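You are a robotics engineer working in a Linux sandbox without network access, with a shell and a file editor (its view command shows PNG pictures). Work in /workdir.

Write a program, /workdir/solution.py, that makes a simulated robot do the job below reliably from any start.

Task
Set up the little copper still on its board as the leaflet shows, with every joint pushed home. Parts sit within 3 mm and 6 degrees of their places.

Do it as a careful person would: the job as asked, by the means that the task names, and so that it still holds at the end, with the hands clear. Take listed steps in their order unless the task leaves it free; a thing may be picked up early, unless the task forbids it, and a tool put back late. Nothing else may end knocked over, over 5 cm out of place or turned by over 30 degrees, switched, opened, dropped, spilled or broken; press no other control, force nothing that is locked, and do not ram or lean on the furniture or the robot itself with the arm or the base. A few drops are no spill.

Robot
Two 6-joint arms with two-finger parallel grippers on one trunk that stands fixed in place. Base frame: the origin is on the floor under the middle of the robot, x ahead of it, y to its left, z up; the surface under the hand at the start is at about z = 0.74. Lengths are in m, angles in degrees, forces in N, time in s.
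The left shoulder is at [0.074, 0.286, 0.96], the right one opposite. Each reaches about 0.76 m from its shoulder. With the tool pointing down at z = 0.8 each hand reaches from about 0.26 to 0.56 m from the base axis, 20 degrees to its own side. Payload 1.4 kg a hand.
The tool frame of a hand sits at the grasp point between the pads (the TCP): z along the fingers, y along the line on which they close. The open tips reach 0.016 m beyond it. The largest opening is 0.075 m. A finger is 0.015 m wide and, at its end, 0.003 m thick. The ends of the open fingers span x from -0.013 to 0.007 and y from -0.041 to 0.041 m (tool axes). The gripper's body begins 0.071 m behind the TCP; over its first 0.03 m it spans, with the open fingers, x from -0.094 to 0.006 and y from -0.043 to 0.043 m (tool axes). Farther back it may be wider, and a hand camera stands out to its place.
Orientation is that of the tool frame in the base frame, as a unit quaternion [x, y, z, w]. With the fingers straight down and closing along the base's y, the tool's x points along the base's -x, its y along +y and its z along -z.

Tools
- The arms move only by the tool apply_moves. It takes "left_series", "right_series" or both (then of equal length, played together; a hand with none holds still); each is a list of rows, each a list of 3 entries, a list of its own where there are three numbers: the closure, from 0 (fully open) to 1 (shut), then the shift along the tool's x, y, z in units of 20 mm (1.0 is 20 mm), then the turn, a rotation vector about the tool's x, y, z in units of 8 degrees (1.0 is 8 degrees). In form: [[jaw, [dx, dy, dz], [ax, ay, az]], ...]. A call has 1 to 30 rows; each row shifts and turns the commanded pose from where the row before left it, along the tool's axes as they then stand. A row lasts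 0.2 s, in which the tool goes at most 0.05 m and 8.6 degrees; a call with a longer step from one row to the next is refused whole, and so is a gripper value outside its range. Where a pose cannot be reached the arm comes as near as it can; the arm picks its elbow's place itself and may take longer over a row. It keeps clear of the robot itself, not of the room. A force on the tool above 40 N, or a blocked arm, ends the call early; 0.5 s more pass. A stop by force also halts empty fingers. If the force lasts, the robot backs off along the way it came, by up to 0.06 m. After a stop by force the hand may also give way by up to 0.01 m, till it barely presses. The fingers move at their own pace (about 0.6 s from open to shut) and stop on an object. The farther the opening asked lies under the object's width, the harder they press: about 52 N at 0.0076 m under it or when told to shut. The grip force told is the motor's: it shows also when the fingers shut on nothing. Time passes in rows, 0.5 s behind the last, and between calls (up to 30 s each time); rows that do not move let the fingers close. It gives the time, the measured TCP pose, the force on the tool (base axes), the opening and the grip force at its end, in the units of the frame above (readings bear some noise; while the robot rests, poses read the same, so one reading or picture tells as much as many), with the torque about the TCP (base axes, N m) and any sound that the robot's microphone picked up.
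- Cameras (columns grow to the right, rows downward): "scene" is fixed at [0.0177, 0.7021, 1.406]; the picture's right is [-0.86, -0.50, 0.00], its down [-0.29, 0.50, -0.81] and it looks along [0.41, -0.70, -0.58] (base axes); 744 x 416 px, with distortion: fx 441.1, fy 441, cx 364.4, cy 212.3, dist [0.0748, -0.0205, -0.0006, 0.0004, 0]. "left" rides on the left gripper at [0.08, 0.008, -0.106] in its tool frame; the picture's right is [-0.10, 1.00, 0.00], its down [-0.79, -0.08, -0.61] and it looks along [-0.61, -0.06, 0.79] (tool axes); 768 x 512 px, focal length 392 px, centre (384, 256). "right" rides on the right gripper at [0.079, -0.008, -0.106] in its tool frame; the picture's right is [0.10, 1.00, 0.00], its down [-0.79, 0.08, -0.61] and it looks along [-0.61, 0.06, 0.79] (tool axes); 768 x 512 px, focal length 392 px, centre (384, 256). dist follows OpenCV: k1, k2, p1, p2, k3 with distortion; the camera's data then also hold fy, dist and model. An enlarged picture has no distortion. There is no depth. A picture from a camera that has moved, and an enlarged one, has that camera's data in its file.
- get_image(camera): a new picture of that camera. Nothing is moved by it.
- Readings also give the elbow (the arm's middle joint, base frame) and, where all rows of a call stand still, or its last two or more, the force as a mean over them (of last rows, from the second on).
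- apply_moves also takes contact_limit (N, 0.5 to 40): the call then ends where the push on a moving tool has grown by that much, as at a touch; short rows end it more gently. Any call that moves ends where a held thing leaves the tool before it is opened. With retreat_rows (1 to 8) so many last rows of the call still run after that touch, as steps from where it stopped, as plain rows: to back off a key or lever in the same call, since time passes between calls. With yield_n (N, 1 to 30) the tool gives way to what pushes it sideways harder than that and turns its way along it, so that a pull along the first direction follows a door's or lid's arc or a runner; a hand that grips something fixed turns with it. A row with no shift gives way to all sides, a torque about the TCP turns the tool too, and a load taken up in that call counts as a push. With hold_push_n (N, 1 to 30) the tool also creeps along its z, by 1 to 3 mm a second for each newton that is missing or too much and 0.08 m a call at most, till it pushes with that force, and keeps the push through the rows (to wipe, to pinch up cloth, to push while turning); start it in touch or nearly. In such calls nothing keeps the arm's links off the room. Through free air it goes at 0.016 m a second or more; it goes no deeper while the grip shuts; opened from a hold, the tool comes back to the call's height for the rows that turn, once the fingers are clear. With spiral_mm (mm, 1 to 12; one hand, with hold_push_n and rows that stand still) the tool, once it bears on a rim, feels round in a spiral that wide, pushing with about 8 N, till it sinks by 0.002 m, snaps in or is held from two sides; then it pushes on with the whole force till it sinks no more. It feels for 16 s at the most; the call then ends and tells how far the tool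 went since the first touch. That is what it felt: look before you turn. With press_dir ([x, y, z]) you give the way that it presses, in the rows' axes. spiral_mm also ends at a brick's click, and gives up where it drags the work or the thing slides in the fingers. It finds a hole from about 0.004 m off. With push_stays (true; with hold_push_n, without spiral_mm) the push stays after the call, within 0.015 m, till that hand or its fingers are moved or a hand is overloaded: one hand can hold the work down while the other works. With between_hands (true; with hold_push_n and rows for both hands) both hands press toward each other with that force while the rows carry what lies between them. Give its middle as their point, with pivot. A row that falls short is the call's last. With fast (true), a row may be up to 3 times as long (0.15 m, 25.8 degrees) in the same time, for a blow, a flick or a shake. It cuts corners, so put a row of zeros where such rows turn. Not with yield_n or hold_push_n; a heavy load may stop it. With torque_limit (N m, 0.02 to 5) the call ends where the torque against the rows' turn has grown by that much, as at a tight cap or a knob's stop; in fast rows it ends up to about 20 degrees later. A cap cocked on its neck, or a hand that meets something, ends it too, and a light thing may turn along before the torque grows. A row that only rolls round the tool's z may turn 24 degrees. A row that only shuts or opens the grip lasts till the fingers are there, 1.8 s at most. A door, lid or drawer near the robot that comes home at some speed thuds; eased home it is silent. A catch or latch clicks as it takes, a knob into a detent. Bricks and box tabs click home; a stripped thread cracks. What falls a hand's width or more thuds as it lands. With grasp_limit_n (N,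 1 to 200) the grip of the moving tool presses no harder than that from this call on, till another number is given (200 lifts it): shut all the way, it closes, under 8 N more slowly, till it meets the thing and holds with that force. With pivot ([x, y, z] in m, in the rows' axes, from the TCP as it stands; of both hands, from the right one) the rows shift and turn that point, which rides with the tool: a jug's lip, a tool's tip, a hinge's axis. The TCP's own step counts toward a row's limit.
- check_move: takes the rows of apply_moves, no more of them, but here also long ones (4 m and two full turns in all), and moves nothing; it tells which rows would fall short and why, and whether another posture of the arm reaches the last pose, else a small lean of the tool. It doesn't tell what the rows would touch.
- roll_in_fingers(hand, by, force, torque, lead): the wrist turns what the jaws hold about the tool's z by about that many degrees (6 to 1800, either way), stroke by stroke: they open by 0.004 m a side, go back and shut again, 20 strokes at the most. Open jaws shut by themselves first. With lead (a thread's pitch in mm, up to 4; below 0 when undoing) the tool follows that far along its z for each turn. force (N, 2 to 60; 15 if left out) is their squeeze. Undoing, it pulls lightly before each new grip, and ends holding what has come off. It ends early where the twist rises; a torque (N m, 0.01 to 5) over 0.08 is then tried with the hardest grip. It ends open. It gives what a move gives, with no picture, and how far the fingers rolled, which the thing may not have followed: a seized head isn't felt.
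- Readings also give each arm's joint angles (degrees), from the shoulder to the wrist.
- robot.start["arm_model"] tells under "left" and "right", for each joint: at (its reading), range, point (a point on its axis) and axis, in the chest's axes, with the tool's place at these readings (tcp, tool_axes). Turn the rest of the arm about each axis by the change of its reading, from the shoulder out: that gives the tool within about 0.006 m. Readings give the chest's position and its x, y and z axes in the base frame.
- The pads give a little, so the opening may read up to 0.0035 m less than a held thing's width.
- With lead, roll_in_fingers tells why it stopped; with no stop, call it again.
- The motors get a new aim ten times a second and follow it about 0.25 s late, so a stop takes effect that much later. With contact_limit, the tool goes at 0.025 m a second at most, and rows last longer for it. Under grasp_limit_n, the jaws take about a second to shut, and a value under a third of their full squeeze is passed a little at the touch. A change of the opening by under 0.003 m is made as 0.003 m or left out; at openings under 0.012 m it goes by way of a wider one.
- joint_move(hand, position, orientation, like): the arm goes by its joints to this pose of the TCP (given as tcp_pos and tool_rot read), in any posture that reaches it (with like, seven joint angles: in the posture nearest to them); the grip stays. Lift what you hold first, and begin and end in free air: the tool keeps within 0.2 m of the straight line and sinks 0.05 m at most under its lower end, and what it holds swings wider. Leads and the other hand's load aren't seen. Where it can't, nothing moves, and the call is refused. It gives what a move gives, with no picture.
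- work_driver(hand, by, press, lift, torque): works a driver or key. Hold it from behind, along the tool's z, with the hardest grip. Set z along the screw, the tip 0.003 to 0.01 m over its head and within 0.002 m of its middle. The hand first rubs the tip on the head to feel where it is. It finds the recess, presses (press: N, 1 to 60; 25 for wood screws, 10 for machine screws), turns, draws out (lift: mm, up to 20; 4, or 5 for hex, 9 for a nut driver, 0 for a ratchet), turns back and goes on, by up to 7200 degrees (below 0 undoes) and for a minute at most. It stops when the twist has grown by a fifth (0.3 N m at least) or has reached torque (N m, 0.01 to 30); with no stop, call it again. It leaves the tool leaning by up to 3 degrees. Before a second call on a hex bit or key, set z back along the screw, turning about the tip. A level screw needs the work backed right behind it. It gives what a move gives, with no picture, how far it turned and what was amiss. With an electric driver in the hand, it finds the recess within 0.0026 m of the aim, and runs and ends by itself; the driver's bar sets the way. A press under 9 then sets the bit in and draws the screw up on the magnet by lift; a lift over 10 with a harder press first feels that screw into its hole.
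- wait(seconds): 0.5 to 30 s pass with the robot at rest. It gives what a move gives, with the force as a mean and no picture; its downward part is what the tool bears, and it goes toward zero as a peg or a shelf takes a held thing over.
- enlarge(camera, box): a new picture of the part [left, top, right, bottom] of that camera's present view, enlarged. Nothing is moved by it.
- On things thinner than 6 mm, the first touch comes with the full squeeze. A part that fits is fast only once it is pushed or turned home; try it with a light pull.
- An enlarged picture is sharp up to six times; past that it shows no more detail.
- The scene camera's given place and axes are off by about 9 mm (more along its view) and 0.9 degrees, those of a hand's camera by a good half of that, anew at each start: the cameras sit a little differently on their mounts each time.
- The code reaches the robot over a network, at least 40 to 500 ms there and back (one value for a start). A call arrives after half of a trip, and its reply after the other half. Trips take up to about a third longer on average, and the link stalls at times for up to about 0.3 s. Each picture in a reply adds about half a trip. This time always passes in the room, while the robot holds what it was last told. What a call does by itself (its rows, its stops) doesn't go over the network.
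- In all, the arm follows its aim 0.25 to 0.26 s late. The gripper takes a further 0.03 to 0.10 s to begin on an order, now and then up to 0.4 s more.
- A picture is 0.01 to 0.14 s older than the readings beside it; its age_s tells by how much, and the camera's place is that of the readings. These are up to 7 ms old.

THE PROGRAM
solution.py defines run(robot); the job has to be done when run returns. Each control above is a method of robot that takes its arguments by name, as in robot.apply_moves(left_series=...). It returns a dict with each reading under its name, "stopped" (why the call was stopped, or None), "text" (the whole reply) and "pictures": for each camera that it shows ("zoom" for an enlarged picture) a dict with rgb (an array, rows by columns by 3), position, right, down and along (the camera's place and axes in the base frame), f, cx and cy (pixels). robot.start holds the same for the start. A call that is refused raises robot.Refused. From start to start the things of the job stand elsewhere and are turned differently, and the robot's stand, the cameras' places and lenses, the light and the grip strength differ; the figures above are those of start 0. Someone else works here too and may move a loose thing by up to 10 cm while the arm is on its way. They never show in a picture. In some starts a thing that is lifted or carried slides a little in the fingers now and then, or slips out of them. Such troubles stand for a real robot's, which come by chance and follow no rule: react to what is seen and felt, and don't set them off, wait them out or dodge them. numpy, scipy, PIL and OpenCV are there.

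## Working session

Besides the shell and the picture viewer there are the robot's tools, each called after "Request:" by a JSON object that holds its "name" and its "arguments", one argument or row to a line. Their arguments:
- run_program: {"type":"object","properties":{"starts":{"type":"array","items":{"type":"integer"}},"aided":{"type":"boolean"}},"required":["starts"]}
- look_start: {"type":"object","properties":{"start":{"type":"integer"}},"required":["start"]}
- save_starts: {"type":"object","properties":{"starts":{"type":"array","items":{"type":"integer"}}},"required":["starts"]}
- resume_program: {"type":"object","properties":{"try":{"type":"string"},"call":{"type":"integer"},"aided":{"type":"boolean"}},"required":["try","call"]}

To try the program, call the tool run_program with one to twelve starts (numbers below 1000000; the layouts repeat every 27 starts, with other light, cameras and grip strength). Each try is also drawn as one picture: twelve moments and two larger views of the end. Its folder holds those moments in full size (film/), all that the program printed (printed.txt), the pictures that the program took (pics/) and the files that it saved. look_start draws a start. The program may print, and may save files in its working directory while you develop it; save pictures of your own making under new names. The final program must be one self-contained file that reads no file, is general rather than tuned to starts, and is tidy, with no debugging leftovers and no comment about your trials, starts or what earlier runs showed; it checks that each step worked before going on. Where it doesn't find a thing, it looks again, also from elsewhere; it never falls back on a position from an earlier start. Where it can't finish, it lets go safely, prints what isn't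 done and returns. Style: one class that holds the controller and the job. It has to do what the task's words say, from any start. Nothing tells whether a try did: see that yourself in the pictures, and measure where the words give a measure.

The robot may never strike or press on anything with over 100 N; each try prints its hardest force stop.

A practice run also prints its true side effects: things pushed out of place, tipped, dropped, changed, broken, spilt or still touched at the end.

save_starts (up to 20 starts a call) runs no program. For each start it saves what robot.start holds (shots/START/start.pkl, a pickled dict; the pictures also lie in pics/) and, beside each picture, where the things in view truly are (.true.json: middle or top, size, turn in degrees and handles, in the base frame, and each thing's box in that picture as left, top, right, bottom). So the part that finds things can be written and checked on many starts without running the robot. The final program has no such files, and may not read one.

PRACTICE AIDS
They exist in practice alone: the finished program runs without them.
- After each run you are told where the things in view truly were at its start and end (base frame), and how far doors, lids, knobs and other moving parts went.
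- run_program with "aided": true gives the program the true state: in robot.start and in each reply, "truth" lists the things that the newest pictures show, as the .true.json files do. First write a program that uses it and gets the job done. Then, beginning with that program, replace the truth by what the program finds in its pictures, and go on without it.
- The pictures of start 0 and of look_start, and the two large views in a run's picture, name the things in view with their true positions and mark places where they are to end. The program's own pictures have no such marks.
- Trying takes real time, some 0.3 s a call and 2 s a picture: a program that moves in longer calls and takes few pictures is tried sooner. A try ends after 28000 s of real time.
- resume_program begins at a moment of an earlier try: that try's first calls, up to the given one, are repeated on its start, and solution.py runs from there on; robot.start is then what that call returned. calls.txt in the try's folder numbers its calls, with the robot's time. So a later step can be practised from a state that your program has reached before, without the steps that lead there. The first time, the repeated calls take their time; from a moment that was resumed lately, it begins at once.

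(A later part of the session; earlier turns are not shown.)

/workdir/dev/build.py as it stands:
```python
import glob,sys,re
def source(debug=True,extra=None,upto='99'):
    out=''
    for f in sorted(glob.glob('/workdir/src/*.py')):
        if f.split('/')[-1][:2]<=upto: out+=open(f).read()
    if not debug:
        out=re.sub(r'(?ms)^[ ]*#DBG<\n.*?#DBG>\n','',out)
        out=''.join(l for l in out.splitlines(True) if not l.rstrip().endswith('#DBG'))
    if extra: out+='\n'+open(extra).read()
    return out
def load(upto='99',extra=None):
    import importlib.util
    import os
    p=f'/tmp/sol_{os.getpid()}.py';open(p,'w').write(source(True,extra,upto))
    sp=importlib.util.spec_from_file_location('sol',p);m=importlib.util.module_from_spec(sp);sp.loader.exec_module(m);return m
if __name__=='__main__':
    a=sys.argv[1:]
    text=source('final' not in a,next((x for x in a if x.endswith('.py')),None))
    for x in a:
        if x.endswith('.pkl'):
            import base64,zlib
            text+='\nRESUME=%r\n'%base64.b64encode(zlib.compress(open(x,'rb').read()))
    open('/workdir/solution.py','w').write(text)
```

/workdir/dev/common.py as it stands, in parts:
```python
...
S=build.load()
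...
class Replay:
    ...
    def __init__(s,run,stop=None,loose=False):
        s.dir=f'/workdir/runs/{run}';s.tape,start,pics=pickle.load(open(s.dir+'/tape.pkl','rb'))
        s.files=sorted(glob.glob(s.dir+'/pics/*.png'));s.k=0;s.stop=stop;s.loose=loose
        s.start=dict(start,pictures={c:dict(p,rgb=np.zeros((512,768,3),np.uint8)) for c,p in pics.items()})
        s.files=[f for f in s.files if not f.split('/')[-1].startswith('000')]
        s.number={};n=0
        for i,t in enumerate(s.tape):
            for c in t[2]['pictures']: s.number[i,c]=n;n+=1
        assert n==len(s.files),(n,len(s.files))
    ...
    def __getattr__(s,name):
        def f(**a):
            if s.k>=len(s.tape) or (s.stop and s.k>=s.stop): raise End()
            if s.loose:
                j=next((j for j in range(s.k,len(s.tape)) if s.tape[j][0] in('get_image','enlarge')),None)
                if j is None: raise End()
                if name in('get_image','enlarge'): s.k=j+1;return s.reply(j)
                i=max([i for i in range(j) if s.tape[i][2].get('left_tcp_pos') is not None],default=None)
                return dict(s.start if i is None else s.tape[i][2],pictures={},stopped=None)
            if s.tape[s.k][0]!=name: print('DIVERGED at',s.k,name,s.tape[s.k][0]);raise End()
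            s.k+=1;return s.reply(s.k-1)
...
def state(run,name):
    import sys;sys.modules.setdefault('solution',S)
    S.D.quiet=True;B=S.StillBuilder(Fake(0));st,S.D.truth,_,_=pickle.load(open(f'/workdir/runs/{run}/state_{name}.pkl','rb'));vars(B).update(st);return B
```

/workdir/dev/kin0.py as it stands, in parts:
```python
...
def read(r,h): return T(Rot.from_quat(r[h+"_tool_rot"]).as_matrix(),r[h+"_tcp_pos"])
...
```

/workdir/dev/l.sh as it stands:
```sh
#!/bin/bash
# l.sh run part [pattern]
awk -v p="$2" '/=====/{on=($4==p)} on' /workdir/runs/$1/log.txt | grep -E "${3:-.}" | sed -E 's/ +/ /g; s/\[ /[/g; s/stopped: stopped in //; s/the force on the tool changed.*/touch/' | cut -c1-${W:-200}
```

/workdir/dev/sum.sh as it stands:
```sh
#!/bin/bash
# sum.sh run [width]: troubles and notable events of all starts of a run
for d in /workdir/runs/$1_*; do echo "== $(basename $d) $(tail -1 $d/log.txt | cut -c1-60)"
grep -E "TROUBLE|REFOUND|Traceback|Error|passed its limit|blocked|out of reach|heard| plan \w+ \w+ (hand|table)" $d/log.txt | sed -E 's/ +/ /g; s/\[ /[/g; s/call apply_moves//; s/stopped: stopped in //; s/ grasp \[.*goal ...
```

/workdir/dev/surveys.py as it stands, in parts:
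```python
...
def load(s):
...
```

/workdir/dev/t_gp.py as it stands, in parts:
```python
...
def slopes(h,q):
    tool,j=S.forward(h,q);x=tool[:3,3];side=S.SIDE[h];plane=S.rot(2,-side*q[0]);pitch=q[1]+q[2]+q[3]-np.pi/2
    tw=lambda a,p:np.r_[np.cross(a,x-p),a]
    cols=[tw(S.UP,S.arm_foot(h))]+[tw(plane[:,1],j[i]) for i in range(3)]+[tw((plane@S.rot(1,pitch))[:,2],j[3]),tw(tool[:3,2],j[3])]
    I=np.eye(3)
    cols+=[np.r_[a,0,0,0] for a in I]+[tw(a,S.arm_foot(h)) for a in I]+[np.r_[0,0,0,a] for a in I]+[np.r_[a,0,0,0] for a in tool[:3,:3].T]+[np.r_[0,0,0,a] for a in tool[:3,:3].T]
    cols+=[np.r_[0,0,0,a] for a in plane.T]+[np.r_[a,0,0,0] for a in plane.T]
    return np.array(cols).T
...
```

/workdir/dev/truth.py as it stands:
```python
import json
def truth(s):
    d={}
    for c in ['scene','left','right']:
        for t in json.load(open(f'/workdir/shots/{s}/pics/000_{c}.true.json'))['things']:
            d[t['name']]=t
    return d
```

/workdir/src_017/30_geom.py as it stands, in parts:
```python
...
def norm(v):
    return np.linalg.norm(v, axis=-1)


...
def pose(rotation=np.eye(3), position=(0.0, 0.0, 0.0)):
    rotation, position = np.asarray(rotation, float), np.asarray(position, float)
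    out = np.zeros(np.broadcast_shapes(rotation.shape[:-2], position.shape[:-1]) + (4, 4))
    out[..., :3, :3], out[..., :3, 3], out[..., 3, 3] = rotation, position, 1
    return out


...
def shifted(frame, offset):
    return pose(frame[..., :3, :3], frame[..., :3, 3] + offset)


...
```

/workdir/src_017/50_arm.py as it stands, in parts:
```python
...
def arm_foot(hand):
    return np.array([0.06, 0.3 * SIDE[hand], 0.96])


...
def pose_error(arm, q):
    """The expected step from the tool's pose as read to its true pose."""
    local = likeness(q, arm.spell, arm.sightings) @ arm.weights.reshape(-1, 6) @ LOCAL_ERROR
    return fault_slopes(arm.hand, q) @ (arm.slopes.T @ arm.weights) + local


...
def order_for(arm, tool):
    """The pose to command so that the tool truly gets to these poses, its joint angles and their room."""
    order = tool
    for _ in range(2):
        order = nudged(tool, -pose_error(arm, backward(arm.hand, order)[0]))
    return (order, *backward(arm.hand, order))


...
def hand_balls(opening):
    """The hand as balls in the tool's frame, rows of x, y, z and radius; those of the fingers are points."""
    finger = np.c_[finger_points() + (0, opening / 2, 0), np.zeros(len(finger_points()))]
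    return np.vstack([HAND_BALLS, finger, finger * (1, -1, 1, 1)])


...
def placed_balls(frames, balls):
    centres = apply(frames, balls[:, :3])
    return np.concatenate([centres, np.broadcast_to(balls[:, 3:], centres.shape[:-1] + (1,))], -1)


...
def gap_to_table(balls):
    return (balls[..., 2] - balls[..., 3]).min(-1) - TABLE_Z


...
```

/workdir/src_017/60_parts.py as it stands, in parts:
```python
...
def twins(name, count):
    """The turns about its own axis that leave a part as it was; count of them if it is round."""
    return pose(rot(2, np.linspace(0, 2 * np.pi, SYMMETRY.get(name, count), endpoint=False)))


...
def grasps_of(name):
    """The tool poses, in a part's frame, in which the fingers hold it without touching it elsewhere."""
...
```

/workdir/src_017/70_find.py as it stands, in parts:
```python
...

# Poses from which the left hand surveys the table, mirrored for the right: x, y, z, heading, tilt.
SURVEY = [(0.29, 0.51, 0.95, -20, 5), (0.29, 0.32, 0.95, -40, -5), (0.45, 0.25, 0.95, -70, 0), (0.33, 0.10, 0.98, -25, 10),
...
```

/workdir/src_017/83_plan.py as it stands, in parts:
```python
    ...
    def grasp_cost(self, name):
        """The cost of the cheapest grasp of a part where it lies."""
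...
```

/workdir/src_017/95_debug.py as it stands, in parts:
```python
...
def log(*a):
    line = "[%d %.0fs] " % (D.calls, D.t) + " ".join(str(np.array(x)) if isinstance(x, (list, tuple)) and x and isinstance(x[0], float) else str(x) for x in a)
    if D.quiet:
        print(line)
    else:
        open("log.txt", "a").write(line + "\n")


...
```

Request:
{"name": "run_program", "arguments": {
  "starts": [2,11,12,16,6,19],
  "aided": true
}}

```text
start 2: the program ran to its end; ended at 1125 s after 799 calls; force stops 0; side effects: none; picture: runs/017_start2/film.png
truly, at the start (base frame, m): still board middle [0.429, -0.044, 0.754], turned 26.0 degrees; spirit burner middle [0.192, 0.384, 0.758], turned 124.0 degrees; iron furnace middle [0.251, 0.216, 0.766], turned 37.0 degrees; copper boiler middle [0.418, 0.151, 0.778], turned -85.0 degrees; herb sieve middle [0.413, 0.439, 0.756], turned -144.0 degrees; copper dome middle [0.434, 0.329, 0.77], turned 86.0 degrees; tasting cup middle [0.341, -0.503, 0.761], turned -117.0 degrees; tub stand middle [0.312, -0.233, 0.772], turned -157.0 degrees; cooling tub middle [0.533, -0.266, 0.778], turned -39.0 degrees; copper worm middle [0.201, -0.502, 0.781], turned 132.0 degrees; swan neck middle [0.5, -0.411, 0.782], turned 146.0 degrees; thermometer middle [0.206, -0.407, 0.752], turned -35.0 degrees; thermometer holder middle [0.28, -0.475, 0.749], turned -90.0 degrees; pipe holder middle [0.501, -0.412, 0.759], turned 146.0 degrees
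truly, at the end (base frame, m): still board middle [0.429, -0.044, 0.754], turned 26.0 degrees; spirit burner middle [0.371, -0.072, 0.775], turned -48.0 degrees; iron furnace middle [0.37, -0.073, 0.784], turned -4.0 degrees; copper boiler middle [0.37, -0.072, 0.838], turned -108.0 degrees; copper dome middle [0.37, -0.072, 0.898], turned 28.0 degrees; tasting cup middle [0.487, -0.016, 0.779], turned -46.0 degrees; tub stand middle [0.488, -0.015, 0.79], turned -154.0 degrees; cooling tub middle [0.488, -0.016, 0.852], turned -7.0 degrees; copper worm middle [0.488, -0.016, 0.867], turned -137.0 degrees; swan neck middle [0.43, -0.044, 0.932], turned 25.0 degrees; thermometer middle [0.391, -0.062, 0.968], turned -68.0 degrees; thermometer holder middle [0.28, -0.475, 0.749], turned -90.0 degrees
The still is set up.

start 11: the program ran to its end; ended at 1440 s after 933 calls; force stops 0; side effects: none; picture: runs/017_start11/film.png
truly, at the start (base frame, m): still board middle [0.361, -0.036, 0.754], turned 83.0 degrees; spirit burner middle [0.379, 0.149, 0.758], turned -17.0 degrees; iron furnace middle [0.455, 0.377, 0.766], turned -164.0 degrees; copper boiler middle [0.569, 0.137, 0.778], turned -93.0 degrees; herb sieve middle [0.519, 0.251, 0.756], turned 22.0 degrees; copper dome middle [0.534, -0.116, 0.77], turned 38.0 degrees; tasting cup middle [0.532, -0.529, 0.761], turned 60.0 degrees; tub stand middle [0.278, -0.251, 0.772], turned -17.0 degrees; cooling tub middle [0.505, -0.236, 0.778], turned 164.0 degrees; copper worm middle [0.613, -0.571, 0.781], turned -44.0 degrees; swan neck middle [0.495, -0.405, 0.782], turned -169.0 degrees; thermometer middle [0.265, -0.333, 0.752], turned 25.0 degrees; pipe holder middle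 [0.495, -0.405, 0.759], turned -169.0 degrees; thermometer holder middle [0.33, -0.525, 0.749], turned -90.0 degrees; leaflet middle [0.728, -0.181, 0.873], turned -95.0 degrees
truly, at the end (base frame, m): still board middle [0.361, -0.036, 0.754], turned 83.0 degrees; spirit burner middle [0.353, -0.1, 0.775], turned -43.0 degrees; iron furnace middle [0.353, -0.101, 0.784], turned 134.0 degrees; copper boiler middle [0.353, -0.101, 0.838], turned -130.0 degrees; copper dome middle [0.353, -0.101, 0.898], turned 53.0 degrees; tub stand middle [0.369, 0.029, 0.79], turned 83.0 degrees; cooling tub middle [0.37, 0.029, 0.852], turned -151.0 degrees; copper worm middle [0.37, 0.029, 0.867], turned 29.0 degrees; swan neck middle [0.362, -0.035, 0.932], turned 83.0 degrees; thermometer middle [0.356, -0.078, 0.968], turned 42.0 degrees; thermometer holder middle [0.33, -0.525, 0.749], turned -90.0 degrees
The still is set up.
advance the cup is not where it was; advance the neck is not where it was; advance the neck is not where it was

start 12: the program ran to its end; ended at 610 s after 315 calls; force stops 0; side effects: none; picture: runs/017_start12/film.png
truly, at the start (base frame, m): still board middle [0.518, -0.049, 0.754], turned 1.0 degrees; spirit burner middle [0.74, 0.385, 0.758], turned 133.0 degrees; iron furnace middle [0.31, 0.161, 0.766], turned -163.0 degrees; copper boiler middle [0.565, 0.295, 0.778], turned -63.0 degrees; herb sieve middle [0.437, 0.134, 0.756], turned 174.0 degrees; copper dome middle [0.371, 0.355, 0.77], turned -118.0 degrees; tasting cup middle [0.476, -0.353, 0.761], turned -79.0 degrees; tub stand middle [0.664, -0.237, 0.772], turned 159.0 degrees; cooling tub middle [0.536, 0.09, 0.778], turned -146.0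 degrees; copper worm middle [0.305, -0.305, 0.781], turned -102.0 degrees; swan neck middle [0.473, -0.276, 0.782], turned -172.0 degrees; thermometer middle [0.318, -0.02, 0.752], turned 177.0 degrees; thermometer holder middle [0.38, -0.375, 0.749], turned -90.0 degrees; pipe holder middle [0.473, -0.275, 0.759], turned -172.0 degrees
truly, at the end (base frame, m): still board middle [0.518, -0.049, 0.754], turned 1.0 degrees; spirit burner middle [0.74, 0.385, 0.758], turned 133.0 degrees; iron furnace middle [0.31, 0.161, 0.766], turned -163.0 degrees; copper boiler middle [0.565, 0.295, 0.778], turned -63.0 degrees; herb sieve middle [0.437, 0.134, 0.756], turned 174.0 degrees; copper dome middle [0.371, 0.355, 0.77], turned -118.0 degrees; tasting cup middle [0.583, -0.048, 0.779], turned -42.0 degrees; tub stand middle [0.664, -0.237, 0.772], turned 159.0 degrees; cooling tub middle [0.536, 0.09, 0.778], turned -146.0 degrees; copper worm middle [0.305, -0.305, 0.781], turned -102.0 degrees; swan neck middle [0.473, -0.276, 0.782], turned -172.0 degrees; thermometer middle [0.318, -0.02, 0.752], turned 177.0 degrees; thermometer holder middle [0.38, -0.375, 0.749], turned -90.0 degrees
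Not done: burner, stand, furnace, tub, boiler, worm, sieve, dome, neck, thermometer not in place (no grasp takes the burner to its place).
advance no grasp takes the burner to its place; advance no grasp takes the burner to its place; advance no grasp takes the burner to its place; advance no grasp takes the burner to its place; advance no grasp takes the burner to its place; advance no grasp takes the burner to its place; advance no grasp takes the burner to its place; advance no grasp takes the burner to its place; build no grasp takes the burner to its place

start 16: the program ran to its end; ended at 1169 s after 823 calls; force stops 0; side effects: none; picture: runs/017_start16/film.png
truly, at the start (base frame, m): still board middle [0.475, -0.034, 0.754], turned -8.0 degrees; spirit burner middle [0.413, 0.186, 0.758], turned -138.0 degrees; iron furnace middle [0.394, 0.382, 0.766], turned 166.0 degrees; copper boiler middle [0.563, 0.319, 0.778], turned -126.0 degrees; herb sieve middle [0.543, 0.467, 0.756], turned -116.0 degrees; copper dome middle [0.564, 0.121, 0.77], turned -43.0 degrees; tasting cup middle [0.33, -0.308, 0.761], turned 168.0 degrees; tub stand middle [0.684, 0.006, 0.772], turned -79.0 degrees; cooling tub middle [0.515, -0.476, 0.778], turned 95.0 degrees; copper worm middle [0.363, -0.198, 0.781], turned -37.0 degrees; swan neck middle [0.636, -0.294, 0.782], turned 146.0 degrees; thermometer middle [0.505, -0.344, 0.752], turned -133.0 degrees; thermometer holder middle [0.43, -0.425, 0.749], turned -90.0 degrees; pipe holder middle [0.637, -0.295, 0.759], turned 146.0 degrees
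truly, at the end (base frame, m): still board middle [0.476, -0.034, 0.754], turned -8.0 degrees; spirit burner middle [0.412, -0.025, 0.775], turned -163.0 degrees; iron furnace middle [0.411, -0.024, 0.784], turned 107.0 degrees; copper boiler middle [0.412, -0.024, 0.838], turned -172.0 degrees; copper dome middle [0.413, -0.025, 0.898], turned -67.0 degrees; tasting cup middle [0.541, -0.043, 0.779], turned -161.0 degrees; tub stand middle [0.54, -0.044, 0.79], turned 172.0 degrees; cooling tub middle [0.541, -0.044, 0.852], turned 143.0 degrees; copper worm middle [0.541, -0.044, 0.867], turned -28.0 degrees; swan neck middle [0.478, -0.034, 0.932], turned -8.0 degrees; thermometer middle [0.436, -0.028, 0.968], turned -89.0 degrees; thermometer holder middle [0.43, -0.425, 0.749], turned -90.0 degrees
The still is set up.

start 6: the program ran to its end; ended at 962 s after 413 calls; force stops 0; side effects: yd still cup on the floor; picture: runs/017_start6/film.png
truly, at the start (base frame, m): still board middle [0.397, 0.16, 0.754], turned -172.0 degrees; spirit burner middle [0.512, 0.47, 0.758], turned 137.0 degrees; iron furnace middle [0.337, 0.345, 0.766], turned 0.0 degrees; copper boiler middle [0.533, 0.334, 0.778], turned -81.0 degrees; herb sieve middle [0.61, 0.517, 0.756], turned 75.0 degrees; copper dome middle [0.483, 0.586, 0.77], turned -57.0 degrees; tasting cup middle [0.507, -0.362, 0.761], turned -134.0 degrees; tub stand middle [0.613, 0.069, 0.772], turned -50.0 degrees; cooling tub middle [0.551, -0.059, 0.778], turned -87.0 degrees; copper worm middle [0.322, -0.175, 0.781], turned -55.0 degrees; swan neck middle [0.494, -0.182, 0.782], turned 175.0 degrees; thermometer middle [0.741, -0.068, 0.752], turned -163.0 degrees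; thermometer holder middle [0.38, -0.275, 0.749], turned -90.0 degrees; pipe holder middle [0.494, -0.182, 0.759], turned 175.0 degrees
truly, at the end (base frame, m): still board middle [0.397, 0.16, 0.754], turned -172.0 degrees; spirit burner middle [0.512, 0.47, 0.758], turned 137.0 degrees; iron furnace middle [0.337, 0.345, 0.766], turned 0.0 degrees; copper boiler middle [0.533, 0.334, 0.778], turned -81.0 degrees; herb sieve middle [0.61, 0.517, 0.756], turned 75.0 degrees; copper dome middle [0.483, 0.586, 0.77], turned -57.0 degrees; tub stand middle [0.613, 0.069, 0.772], turned -50.0 degrees; cooling tub middle [0.551, -0.059, 0.778], turned -87.0 degrees; swan neck middle [0.494, -0.182, 0.782], turned 175.0 degrees; thermometer middle [0.741, -0.068, 0.752], turned -163.0 degrees
Not done: cup, burner, stand, furnace, tub, boiler, worm, sieve, dome, neck, thermometer not in place (the cup is nowhere to be seen).
advance the cup slipped out of the right hand; advance the cup is nowhere to be seen; advance the cup is nowhere to be seen; build the cup is nowhere to be seen

start 19: the program ran to its end; ended at 1323 s after 770 calls; force stops 0; side effects: none; picture: runs/017_start19/film.png
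truly, at the start (base frame, m): still board middle [0.398, -0.066, 0.754], turned 43.0 degrees; spirit burner middle [0.433, 0.454, 0.758], turned 60.0 degrees; iron furnace middle [0.3, 0.299, 0.766], turned -178.0 degrees; copper boiler middle [0.289, 0.157, 0.778], turned -153.0 degrees; herb sieve middle [0.512, 0.17, 0.756], turned 18.0 degrees; copper dome middle [0.494, 0.328, 0.77], turned -8.0 degrees; tasting cup middle [0.59, -0.398, 0.761], turned 72.0 degrees; tub stand middle [0.27, -0.265, 0.772], turned -177.0 degrees; cooling tub middle [0.69, -0.324, 0.778], turned 39.0 degrees; copper worm middle [0.519, -0.308, 0.781], turned 141.0 degrees; swan neck middle [0.344, -0.405, 0.782], turned 179.0 degrees; thermometer middle [0.359, -0.252, 0.752], turned -29.0 degrees; pipe holder middle [0.344, -0.405, 0.759], turned 179.0 degrees; thermometer holder middle [0.33, -0.475, 0.749], turned -90.0 degrees
truly, at the end (base frame, m): still board middle [0.398, -0.066, 0.754], turned 43.0 degrees; spirit burner middle [0.352, -0.111, 0.775], turned -12.0 degrees; iron furnace middle [0.35, -0.11, 0.784], turned 145.0 degrees; copper boiler middle [0.351, -0.11, 0.838], turned 177.0 degrees; copper dome middle [0.351, -0.111, 0.898], turned -62.0 degrees; tasting cup middle [0.446, -0.022, 0.779], turned 122.0 degrees; tub stand middle [0.446, -0.022, 0.79], turned -137.0 degrees; cooling tub middle [0.446, -0.022, 0.852], turned 90.0 degrees; copper worm middle [0.447, -0.022, 0.867], turned 177.0 degrees; swan neck middle [0.399, -0.066, 0.932], turned 43.0 degrees; thermometer middle [0.368, -0.096, 0.968], turned -4.0 degrees; thermometer holder middle [0.33, -0.475, 0.749], turned -90.0 degrees; pipe holder middle [0.343, -0.404, 0.759], turned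 178.0 degrees
The still is set up.
advance the tub slipped out of the right hand
```

```bash
cd /workdir; dev/sum.sh 017 170 10; W=240 dev/l.sh 017_start6 cup "plan|call|grip|pads" | head -12
```

```text
== 017_start11 [933 1440s] end; real 1265 s, cpu 342 s
[54 132s] TROUBLE advance the cup is not where it was
[76 191s] REFOUND cup [446.17 -529.21 739.96] lean 0 TRUE(76) cup rel [-476.74 -146.19] z [0. 42.] tilt 0 yaw 59.0 est [-476.84 -150.87] lean 0.0
[652 959s] plan neck right hand cost 9.22 goal [0.31 -0.16 0.9 ] lean 20
[657 992s] TROUBLE advance the neck is not where it was
[745 1162s] REFOUND neck [497.72 -409.14 743.63] lean 2 TRUE(745) neck rel [-349.92 -177.97] z [6. 79.] tilt 0 yaw -169.0 est [-353.05 -183.22] lean 2.4
[745 1162s] plan neck right hand cost 8.78 goal [0.42 0.14 0.94] lean 50
[749 1175s] TROUBLE advance the neck is not where it was
[773 1213s] REFOUND neck [493.46 -405.54 746.07] lean 0 TRUE(773) neck rel [-349.92 -177.97] z [6. 79.] tilt 0 yaw -169.0 est [-350.43 -179.2 ] lean 0.1
[773 1213s] plan neck right hand cost 8.99 goal [0.34 0.14 0.83] lean 56
[786 1238s] plan neck right hand cost 7.92 goal [0.48 0.24 0.82] lean 48
== 017_start12 [315 610s] end; real 544 s, cpu 168 s
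[107 200s] TROUBLE advance no grasp takes the burner to its place
[134 251s] REFOUND burner [755.48 377.71 739.98] lean 0 TRUE(134) burner rel [229.54 430.06] z [0. 35.] tilt 0 yaw 133.0 est [232.15 432.52] lean 0.0
[134 251s] TROUBLE advance no grasp takes the burner to its place
[159 298s] REFOUND burner [754.99 377.43 739.98] lean 0 TRUE(159) burner rel [229.54 430.06] z [0. 35.] tilt 0 yaw 133.0 est [232.9 431.89] lean 0.0
[159 298s] TROUBLE advance no grasp takes the burner to its place
[187 351s] REFOUND burner [754.9 377.01 739.98] lean 0 TRUE(187) burner rel [229.54 430.06] z [0. 35.] tilt 0 yaw 133.0 est [233.31 431.39] lean 0.0
[187 351s] TROUBLE advance no grasp takes the burner to its place
[213 404s] REFOUND burner [751.94 378.22 739.98] lean 0 TRUE(213) burner rel [229.54 430.06] z [0. 35.] tilt 0 yaw 133.0 est [229.51 432.97] lean 0.0
[213 404s] TROUBLE advance no grasp takes the burner to its place
[239 456s] REFOUND burner [754.86 379.03 739.98] lean 0 TRUE(239) burner rel [229.54 430.06] z [0. 35.] tilt 0 yaw 133.0 est [233.15 433.48] lean 0.0
== 017_start16 [823 1169s] end; real 1032 s, cpu 200 s
[50 92s] plan stand left table cost 5.86 goal [0.46 -0.26 0.74] lean 0
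[69 152s] plan stand left table cost 4.49 goal [0.3 0.16 0.74] lean 0
[656 911s] plan neck right hand cost 6.48 goal [0.35 0.09 0.81] lean 14
[674 960s] plan neck right hand cost 6.03 goal [0.33 0.06 0.85] lean 17
== 017_start19 [770 1323s] end; real 1042 s, cpu 202 s
[313 563s] TROUBLE advance the tub slipped out of the right hand
[337 604s] REFOUND tub [685.09 -338.07 739.97] lean 0 TRUE(337) tub rel [22.64 -384.82] z [0. 77.] tilt 0 yaw 44.0 est [22.29 -386.73] lean 0.0
[700 1201s]  {} stopped: | right hand : row 7 (row 7: the arm would meet the other arm; short by 0.006 m and 0.0 degrees)
== 017_start2 [799 1125s] end; real 977 s, cpu 198 s
[642 862s] plan neck right hand cost 7.32 goal [0.38 0.11 0.83] lean 39
[654 904s] plan neck right hand cost 6.58 goal [0.37 0.15 0.79] lean 6
== 017_start6 [413 962s] end; real 968 s, cpu 430 s
[66 147s]  {} row 9 (right hand): the held thing left the tool; the commanded pose is now the measured one | heard: thud
[66 147s] TROUBLE advance the cup slipped out of the right hand
[67 149s]  {} stopped: | heard: thud
[242 551s] TROUBLE advance the cup is nowhere to be seen
[412 953s] TROUBLE advance the cup is nowhere to be seen
[413 962s] TROUBLE build the cup is nowhere to be seen
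[50 93s] ===== cup (resume at call 50)
[50 93s] plan cup right seat cost 0.30 grasp [0. 0. 36.] w 40 pad [-6. 0. 0.] tilt 20 q [-8. 42. 95. 22. 90. 1.] -> [59. 55. 65. 38. 90. 0.] goal [0.33 0.15 0.76] lean 0
[63 141s] gripped cup width 37.9 of 40.5 [0.83 -0.07 0.06 -1.71 -4.17 -3.39]
[65 143s] grip change [-0.48 -0.1 -0.03] [0.1 -1.97 -0.03] sd [0.17 0.11 0.22] [0.84 0.19 2.38] TRUE(65) cup rel [-36.42 531.24] z [32. 74.] tilt 0 yaw -134.0 est [-38.91 532.35] lean 1.8
[65 143s] on the pads [-6. 0. 0.] -> [-4.52 -0.04 -0.64]
[65 143s] plan cup right seat cost 0.24 grasp [0. 0. 36.] w 40 pad [-4.52 -0.04 -0.64] tilt 20 q [-8. 38. 92. 28. 91. 2.] -> [59. 58. 60. 43. 90. 0.] goal [0.33 0.15 0.76] lean 0
[66 147s] call apply_moves {} row 9 (right hand): the held thing left the tool; the commanded pose is now the measured one | heard: thud
[67 149s] call apply_moves {} stopped: | heard: thud
```

View /workdir/runs/017_start6/film.png

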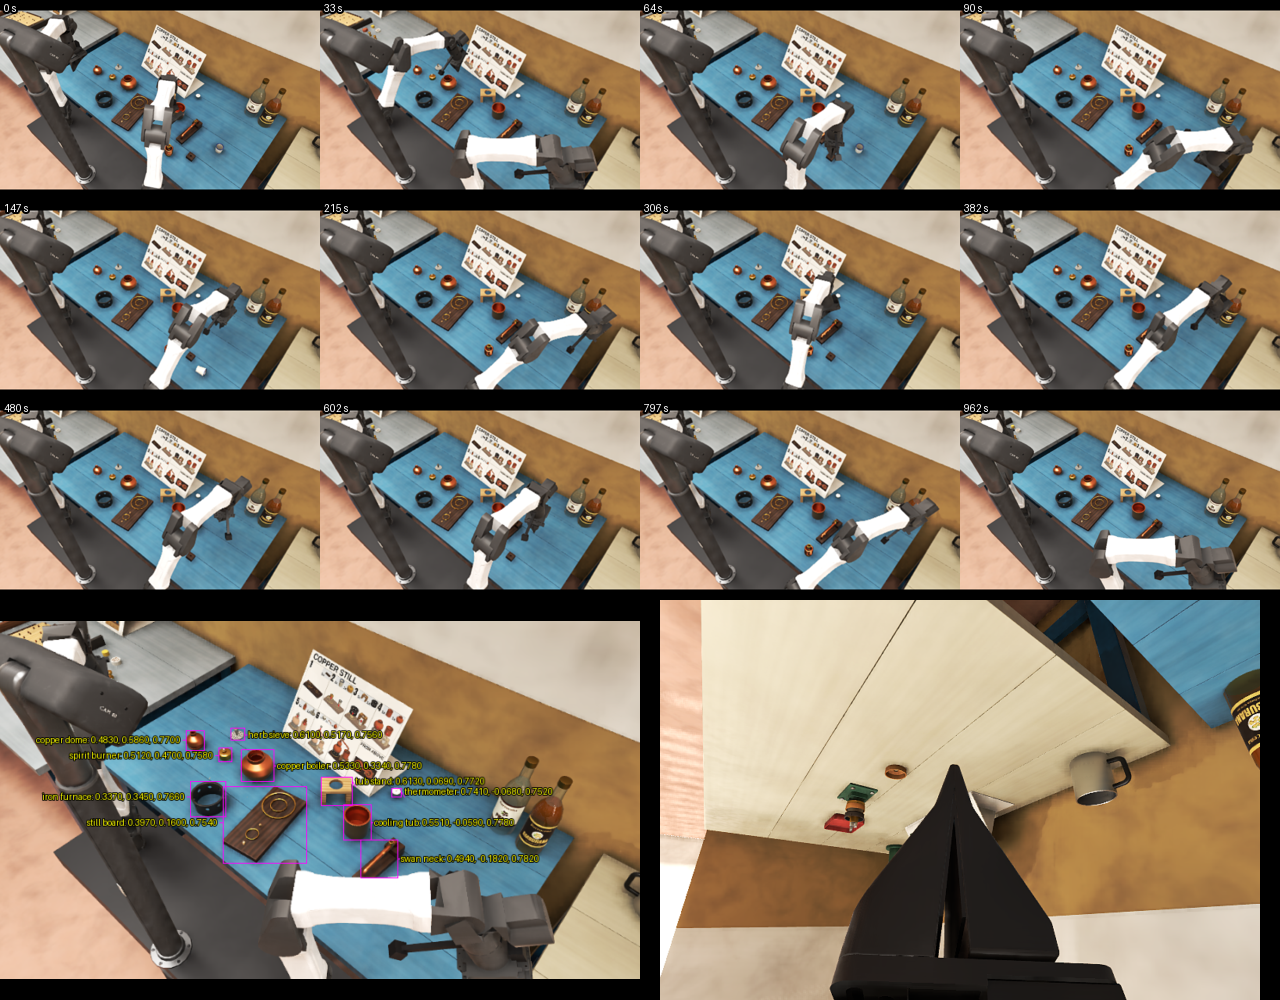

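```bash
cd /workdir/dev; cat > t_slips.py <<'EOF'
from common import *
import re
for run in sorted(glob.glob('../runs/0[1-9]*')):
    if not os.path.exists(run+'/log.txt') or (len(sys.argv)>1 and run.split('/')[-1]<sys.argv[1]): continue
    L=open(run+'/log.txt').read().splitlines()
    ev=[(k,l) for k,l in enumerate(L) if 'slipped out' in l or 'left the' in l and 'TROUBLE' in l]
    n=sum('gripped' in l for l in L)
    if not ev: print(run[8:],'grips',n);continue
    tape=pickle.load(open(run+'/tape.pkl','rb'))[0] if os.path.exists(run+'/tape.pkl') else None
    for k,l in ev:
        c=int(re.match(r'\[(\d+) (\d+)',l)[1]);g=[x for x in L[:k] if 'gripped' in x][-1];gc=int(re.match(r'\[(\d+)',g)[1])
        hand='left' if 'left hand' in l else 'right'
        info=''
        if tape:
            p=[np.array(tape[i-1][2].get(hand+'_tcp_pos') or [0,0,0]) for i in (gc,c)]
            info='moved %s mm after %.1fs'%(((p[1]-p[0])*1000).round(),tape[c-1][2]['t']-tape[gc-1][2]['t'])
        nxt=[x for x in L[k:] if 'REFOUND' in x or 'nowhere' in x][:1]
        print(run[8:],'grips',n,'|',g.split('] ')[1][8:34],'calls',c-gc,info,'|',re.sub(r'.*(z \[.*tilt \d+).*',r'\1',nxt[0])[-40:] if nxt else '')
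EOF
python3 t_slips.py
```

```text
010_start9 grips 1
011_start9 grips 3Traceback (most recent call last):
  File "/workdir/dev/t_slips.py", line 11, in <module>
    c=int(re.match(r'\[(\d+) (\d+)',l)[1]);g=[x for x in L[:k] if 'gripped' in x][-1];gc=int(re.match(r'\[(\d+)',g)[1])
          ~~~~~~~~~~~~~~~~~~~~~~~~~~~~^^^
TypeError: 'NoneType' object is not subscriptable
```

```bash
cd /workdir/dev; sed -i "s/if 'slipped out' in l or 'left the' in l and 'TROUBLE' in l\]/if l.startswith('[') and ('slipped out' in l or 'left the' in l and 'TROUBLE' in l)]/" t_slips.py; python3 t_slips.py 2>&1 | cut -c1-170
```

```text
010_start9 grips 1
011_start9 grips 3
012_start0 grips 9
012_start15 grips 11
012_start7 grips 5
013_start1 grips 0
013_start11 grips 0
013_start12 grips 0
013_start13 grips 0
013_start16 grips 0
013_start17 grips 0
013_start19 grips 0
013_start2 grips 0
013_start3 grips 0
013_start4 grips 0
013_start6 grips 0
013_start8 grips 0
014_start0 grips 11
014_start12 grips 1
014_start17 grips 15 | burner width 42.8 of 44.0  calls 3 moved [108. -10.  56.] mm after 5.3s | z [ 0. 35.] tilt 0
014_start17 grips 15 | dome width 58.8 of 60.0 [  calls 3 moved [  2.  -1. 144.] mm after 4.8s | z [-27.  78.] tilt 123
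014_start2 grips 1
014_start7 grips 4 | furnace width 7.5 of 7.0 [ calls 81 moved [-189.  160.  134.] mm after 113.5s | dvance the furnace is nowhere to be seen
014_start8 grips 11
015_start11 grips 10
015_start12 grips 1
015_start16 grips 1 | stand width 31.6 of 32.0 [ calls 1 moved [-3. -1. 29.] mm after 2.2s |  advance the stand is nowhere to be seen
015_start2 grips 11
015_start7 grips 11
015_start8 grips 13
017_start11 grips 12
017_start12 grips 1
017_start16 grips 13
017_start19 grips 12 | tub width 5.7 of 5.0 [-0.5 calls 3 moved [ 5.  1. 78.] mm after 5.7s | z [ 0. 77.] tilt 0
017_start2 grips 12
017_start6 grips 1 | cup width 37.9 of 40.5 [ 0 calls 3 moved [ 14.  44. 146.] mm after 5.3s | LE advance the cup is nowhere to be seen
```

```bash
cd /workdir/dev; cat > /tmp/a.py <<'EOF'
import sys;sys.path.insert(0,'/workdir/dev')
from common import *
B=state('017_start12','burner')
a=B.arms['left'];f=B.things['burner'].pose.copy();print(f[:3,3])
G=S.grasps_of('burner')
import collections
print(collections.Counter((tuple(g.middle*1000),) for g in G))
for dx in (0.008,0.004,0,-.004,-.008,-.012):
    B.things['burner'].pose=S.shifted(f,(dx,0,0));print(dx,B.grasp_cost('burner'))
B.things['burner'].pose=f
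# best reach margin of each grasp middle
res={}
for g in G:
    tools=f@S.twins('burner',72)@g.frame
    gap=S.gap_to_table(S.placed_balls(tools,S.hand_balls(0.06)))
    if gap.max()<-0.002: continue
    _,q,room=S.order_for(a,tools)
    o=S.order_for(a,tools)[0]
    w=o[:,:3,3]-o[:,:3,:3]@S.WRIST_TO_TCP-S.arm_foot('left');pitch=q[:,1]+q[:,2]+q[:,3]-np.pi/2
    d=np.hypot(S.norm(w[:,:2])-0.02-S.WRIST_LINK*np.cos(pitch),w[:,2]+S.WRIST_LINK*np.sin(pitch))
    d[abs(q[:,4]-np.pi/2)>0.5]=9;d[abs(q[:,5])>0.6]=9
    k=d.argmin();key=tuple(g.middle*1000)
    r=(round((S.UPPER_ARM+S.FOREARM-d[k])*1000,1),round(gap[k]*1000,1),round(np.degrees(np.arccos(-g.frame[2,2]))),round(g.cost,1),(q[k]/S.DEG).round(),S.pose_error(a,q[k])*np.repeat((1000,57.3),3))
    if key not in res or r[0]>res[key][0]: res[key]=r
for k,v in res.items(): print(np.array(k),v)
print((a.slopes.T@a.weights).round(2))
EOF
python3 /tmp/a.py; grep mount ../runs/017_start12/log.txt
```

```text
[0.75 0.38 0.74]
Counter({((np.float64(0.0), np.float64(0.0), np.float64(14.0)),): 360, ((np.float64(0.0), np.float64(0.0), np.float64(16.0)),): 360, ((np.float64(0.0), np.float64(0.0), np.float64(7.0)),): 360, ((np.float64(5.0), np.float64(0.0), np.float64(17.0)),): 360, ((np.float64(9.000000000000002), np.float64(0.0), np.float64(17.0)),): 360, ((np.float64(0.0), np.float64(0.0), np.float64(29.500000000000004)),): 30})
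0.008 inf
0.004 inf
0 inf
-0.004 inf
-0.008 5.013884
-0.012 3.2312121
[ 0.  0. 14.] (np.float64(-1.8), np.float64(8.2), 50, np.float64(1.6), array([-7., 91., 14., 29., 91., -2.]), array([ 5.52, -5.12, 12.99, -1.24, -4.25, -0.46]))
[ 0.  0. 16.] (np.float64(14.7), np.float64(-1.4), 55, np.float64(1.9), array([-7., 80., 41.,  8., 91., -2.]), array([ 5.12, -5.22, 13.81, -1.31, -4.25, -0.62]))
[0. 0. 7.] (np.float64(-2.0), np.float64(1.2), 50, np.float64(2.2), array([-7., 92., 14., 28., 91., -2.]), array([ 5.54, -5.11, 12.99, -1.24, -4.25, -0.46]))
[ 0.   0.  29.5] (np.float64(-19.6), np.float64(24.0), 45, np.float64(3.1), array([-7., 88., 14., 37., 91., -2.]), array([ 6.22, -4.63, 12.01, -1.15, -4.23, -0.31]))
[ 5.  0. 17.] (np.float64(9.6), np.float64(-0.4), 55, np.float64(3.6), array([-7., 82., 36., 11., 91., -2.]), array([ 5.04, -5.35, 13.84, -1.31, -4.25, -0.62]))
[ 9.  0. 17.] (np.float64(5.5), np.float64(-0.4), 55, np.float64(4.6), array([-7., 85., 31., 14., 91., -2.]), array([ 4.96, -5.46, 13.86, -1.31, -4.25, -0.62]))
[-0.78  0.23 -0.78 -1.43 -0.37 -1.13  0.12 -0.23 -1.25  0.07  0.2  -0.31 -1.07  1.74  0.12  0.94  0.18 -1.06]
[2 4s] mount left 0.8432887714614619 [-4.67  2.11  6.19  4.22 -3.93 -4.84]
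[27 51s] mount right 0.7765064254975093 [-2.09  0.69  0.49 -1.82  0.36 -3.23]
```

```bash
cd /workdir; wc -l src/*.py solution.py; ls; ls dev; ls runs | tail -20
```

```text
    22 src/10_head.py
    84 src/20_shapes.py
   279 src/30_geom.py
   290 src/40_vision.py
   283 src/50_arm.py
   137 src/60_parts.py
   171 src/70_find.py
   327 src/80_class.py
   244 src/82_survey.py
   205 src/83_plan.py
   279 src/84_handle.py
   112 src/86_job.py
   127 src/95_debug.py
  2560 solution.py
  5120 total
dev
old
pics
runs
shots
solution.py
src
src_014
src_015
src_017
src_bak1
src_bak2
start0
T0.pkl
T1.pkl
T11.pkl
T12.pkl
T13.pkl
T15.pkl
T16.pkl
T17.pkl
T19.pkl
T2.pkl
T3.pkl
T4.pkl
T6.pkl
T7.pkl
T8.pkl
T9.pkl
build.py
collect.py
common.py
dry.py
dump_looks.py
ed.py
grab.py
hough.py
kin0.py
l.sh
ortho.py
plot_layouts.py
poses15.pkl
poses5.pkl
poses9.pkl
r1.py
r2.py
r_finger.py
r_show.py
r_survey.py
refine.py
shares.py
sheet.py
show_hand.py
show_parts.py
sum.sh
surveys.py
t.py
t2.py
t_arm.py
t_cover.py
t_finger.py
t_gp.py
t_guard.py
t_guard2.py
t_guard3.py
t_hand.py
t_ho.py
t_ho2.py
t_mount.py
t_neck.py
t_plan.py
t_poses.py
t_reach.py
t_rest.py
t_scene.py
t_show.py
t_slips.py
t_st.py
t_st2.py
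t_stiff.py
t_why.py
truth.py
x_guard.py
x_latch.py
013_start8
014_start0
014_start12
014_start17
014_start2
014_start7
014_start8
015_start11
015_start12
015_start16
015_start2
015_start7
015_start8
016_start2
017_start11
017_start12
017_start16
017_start19
017_start2
017_start6
```

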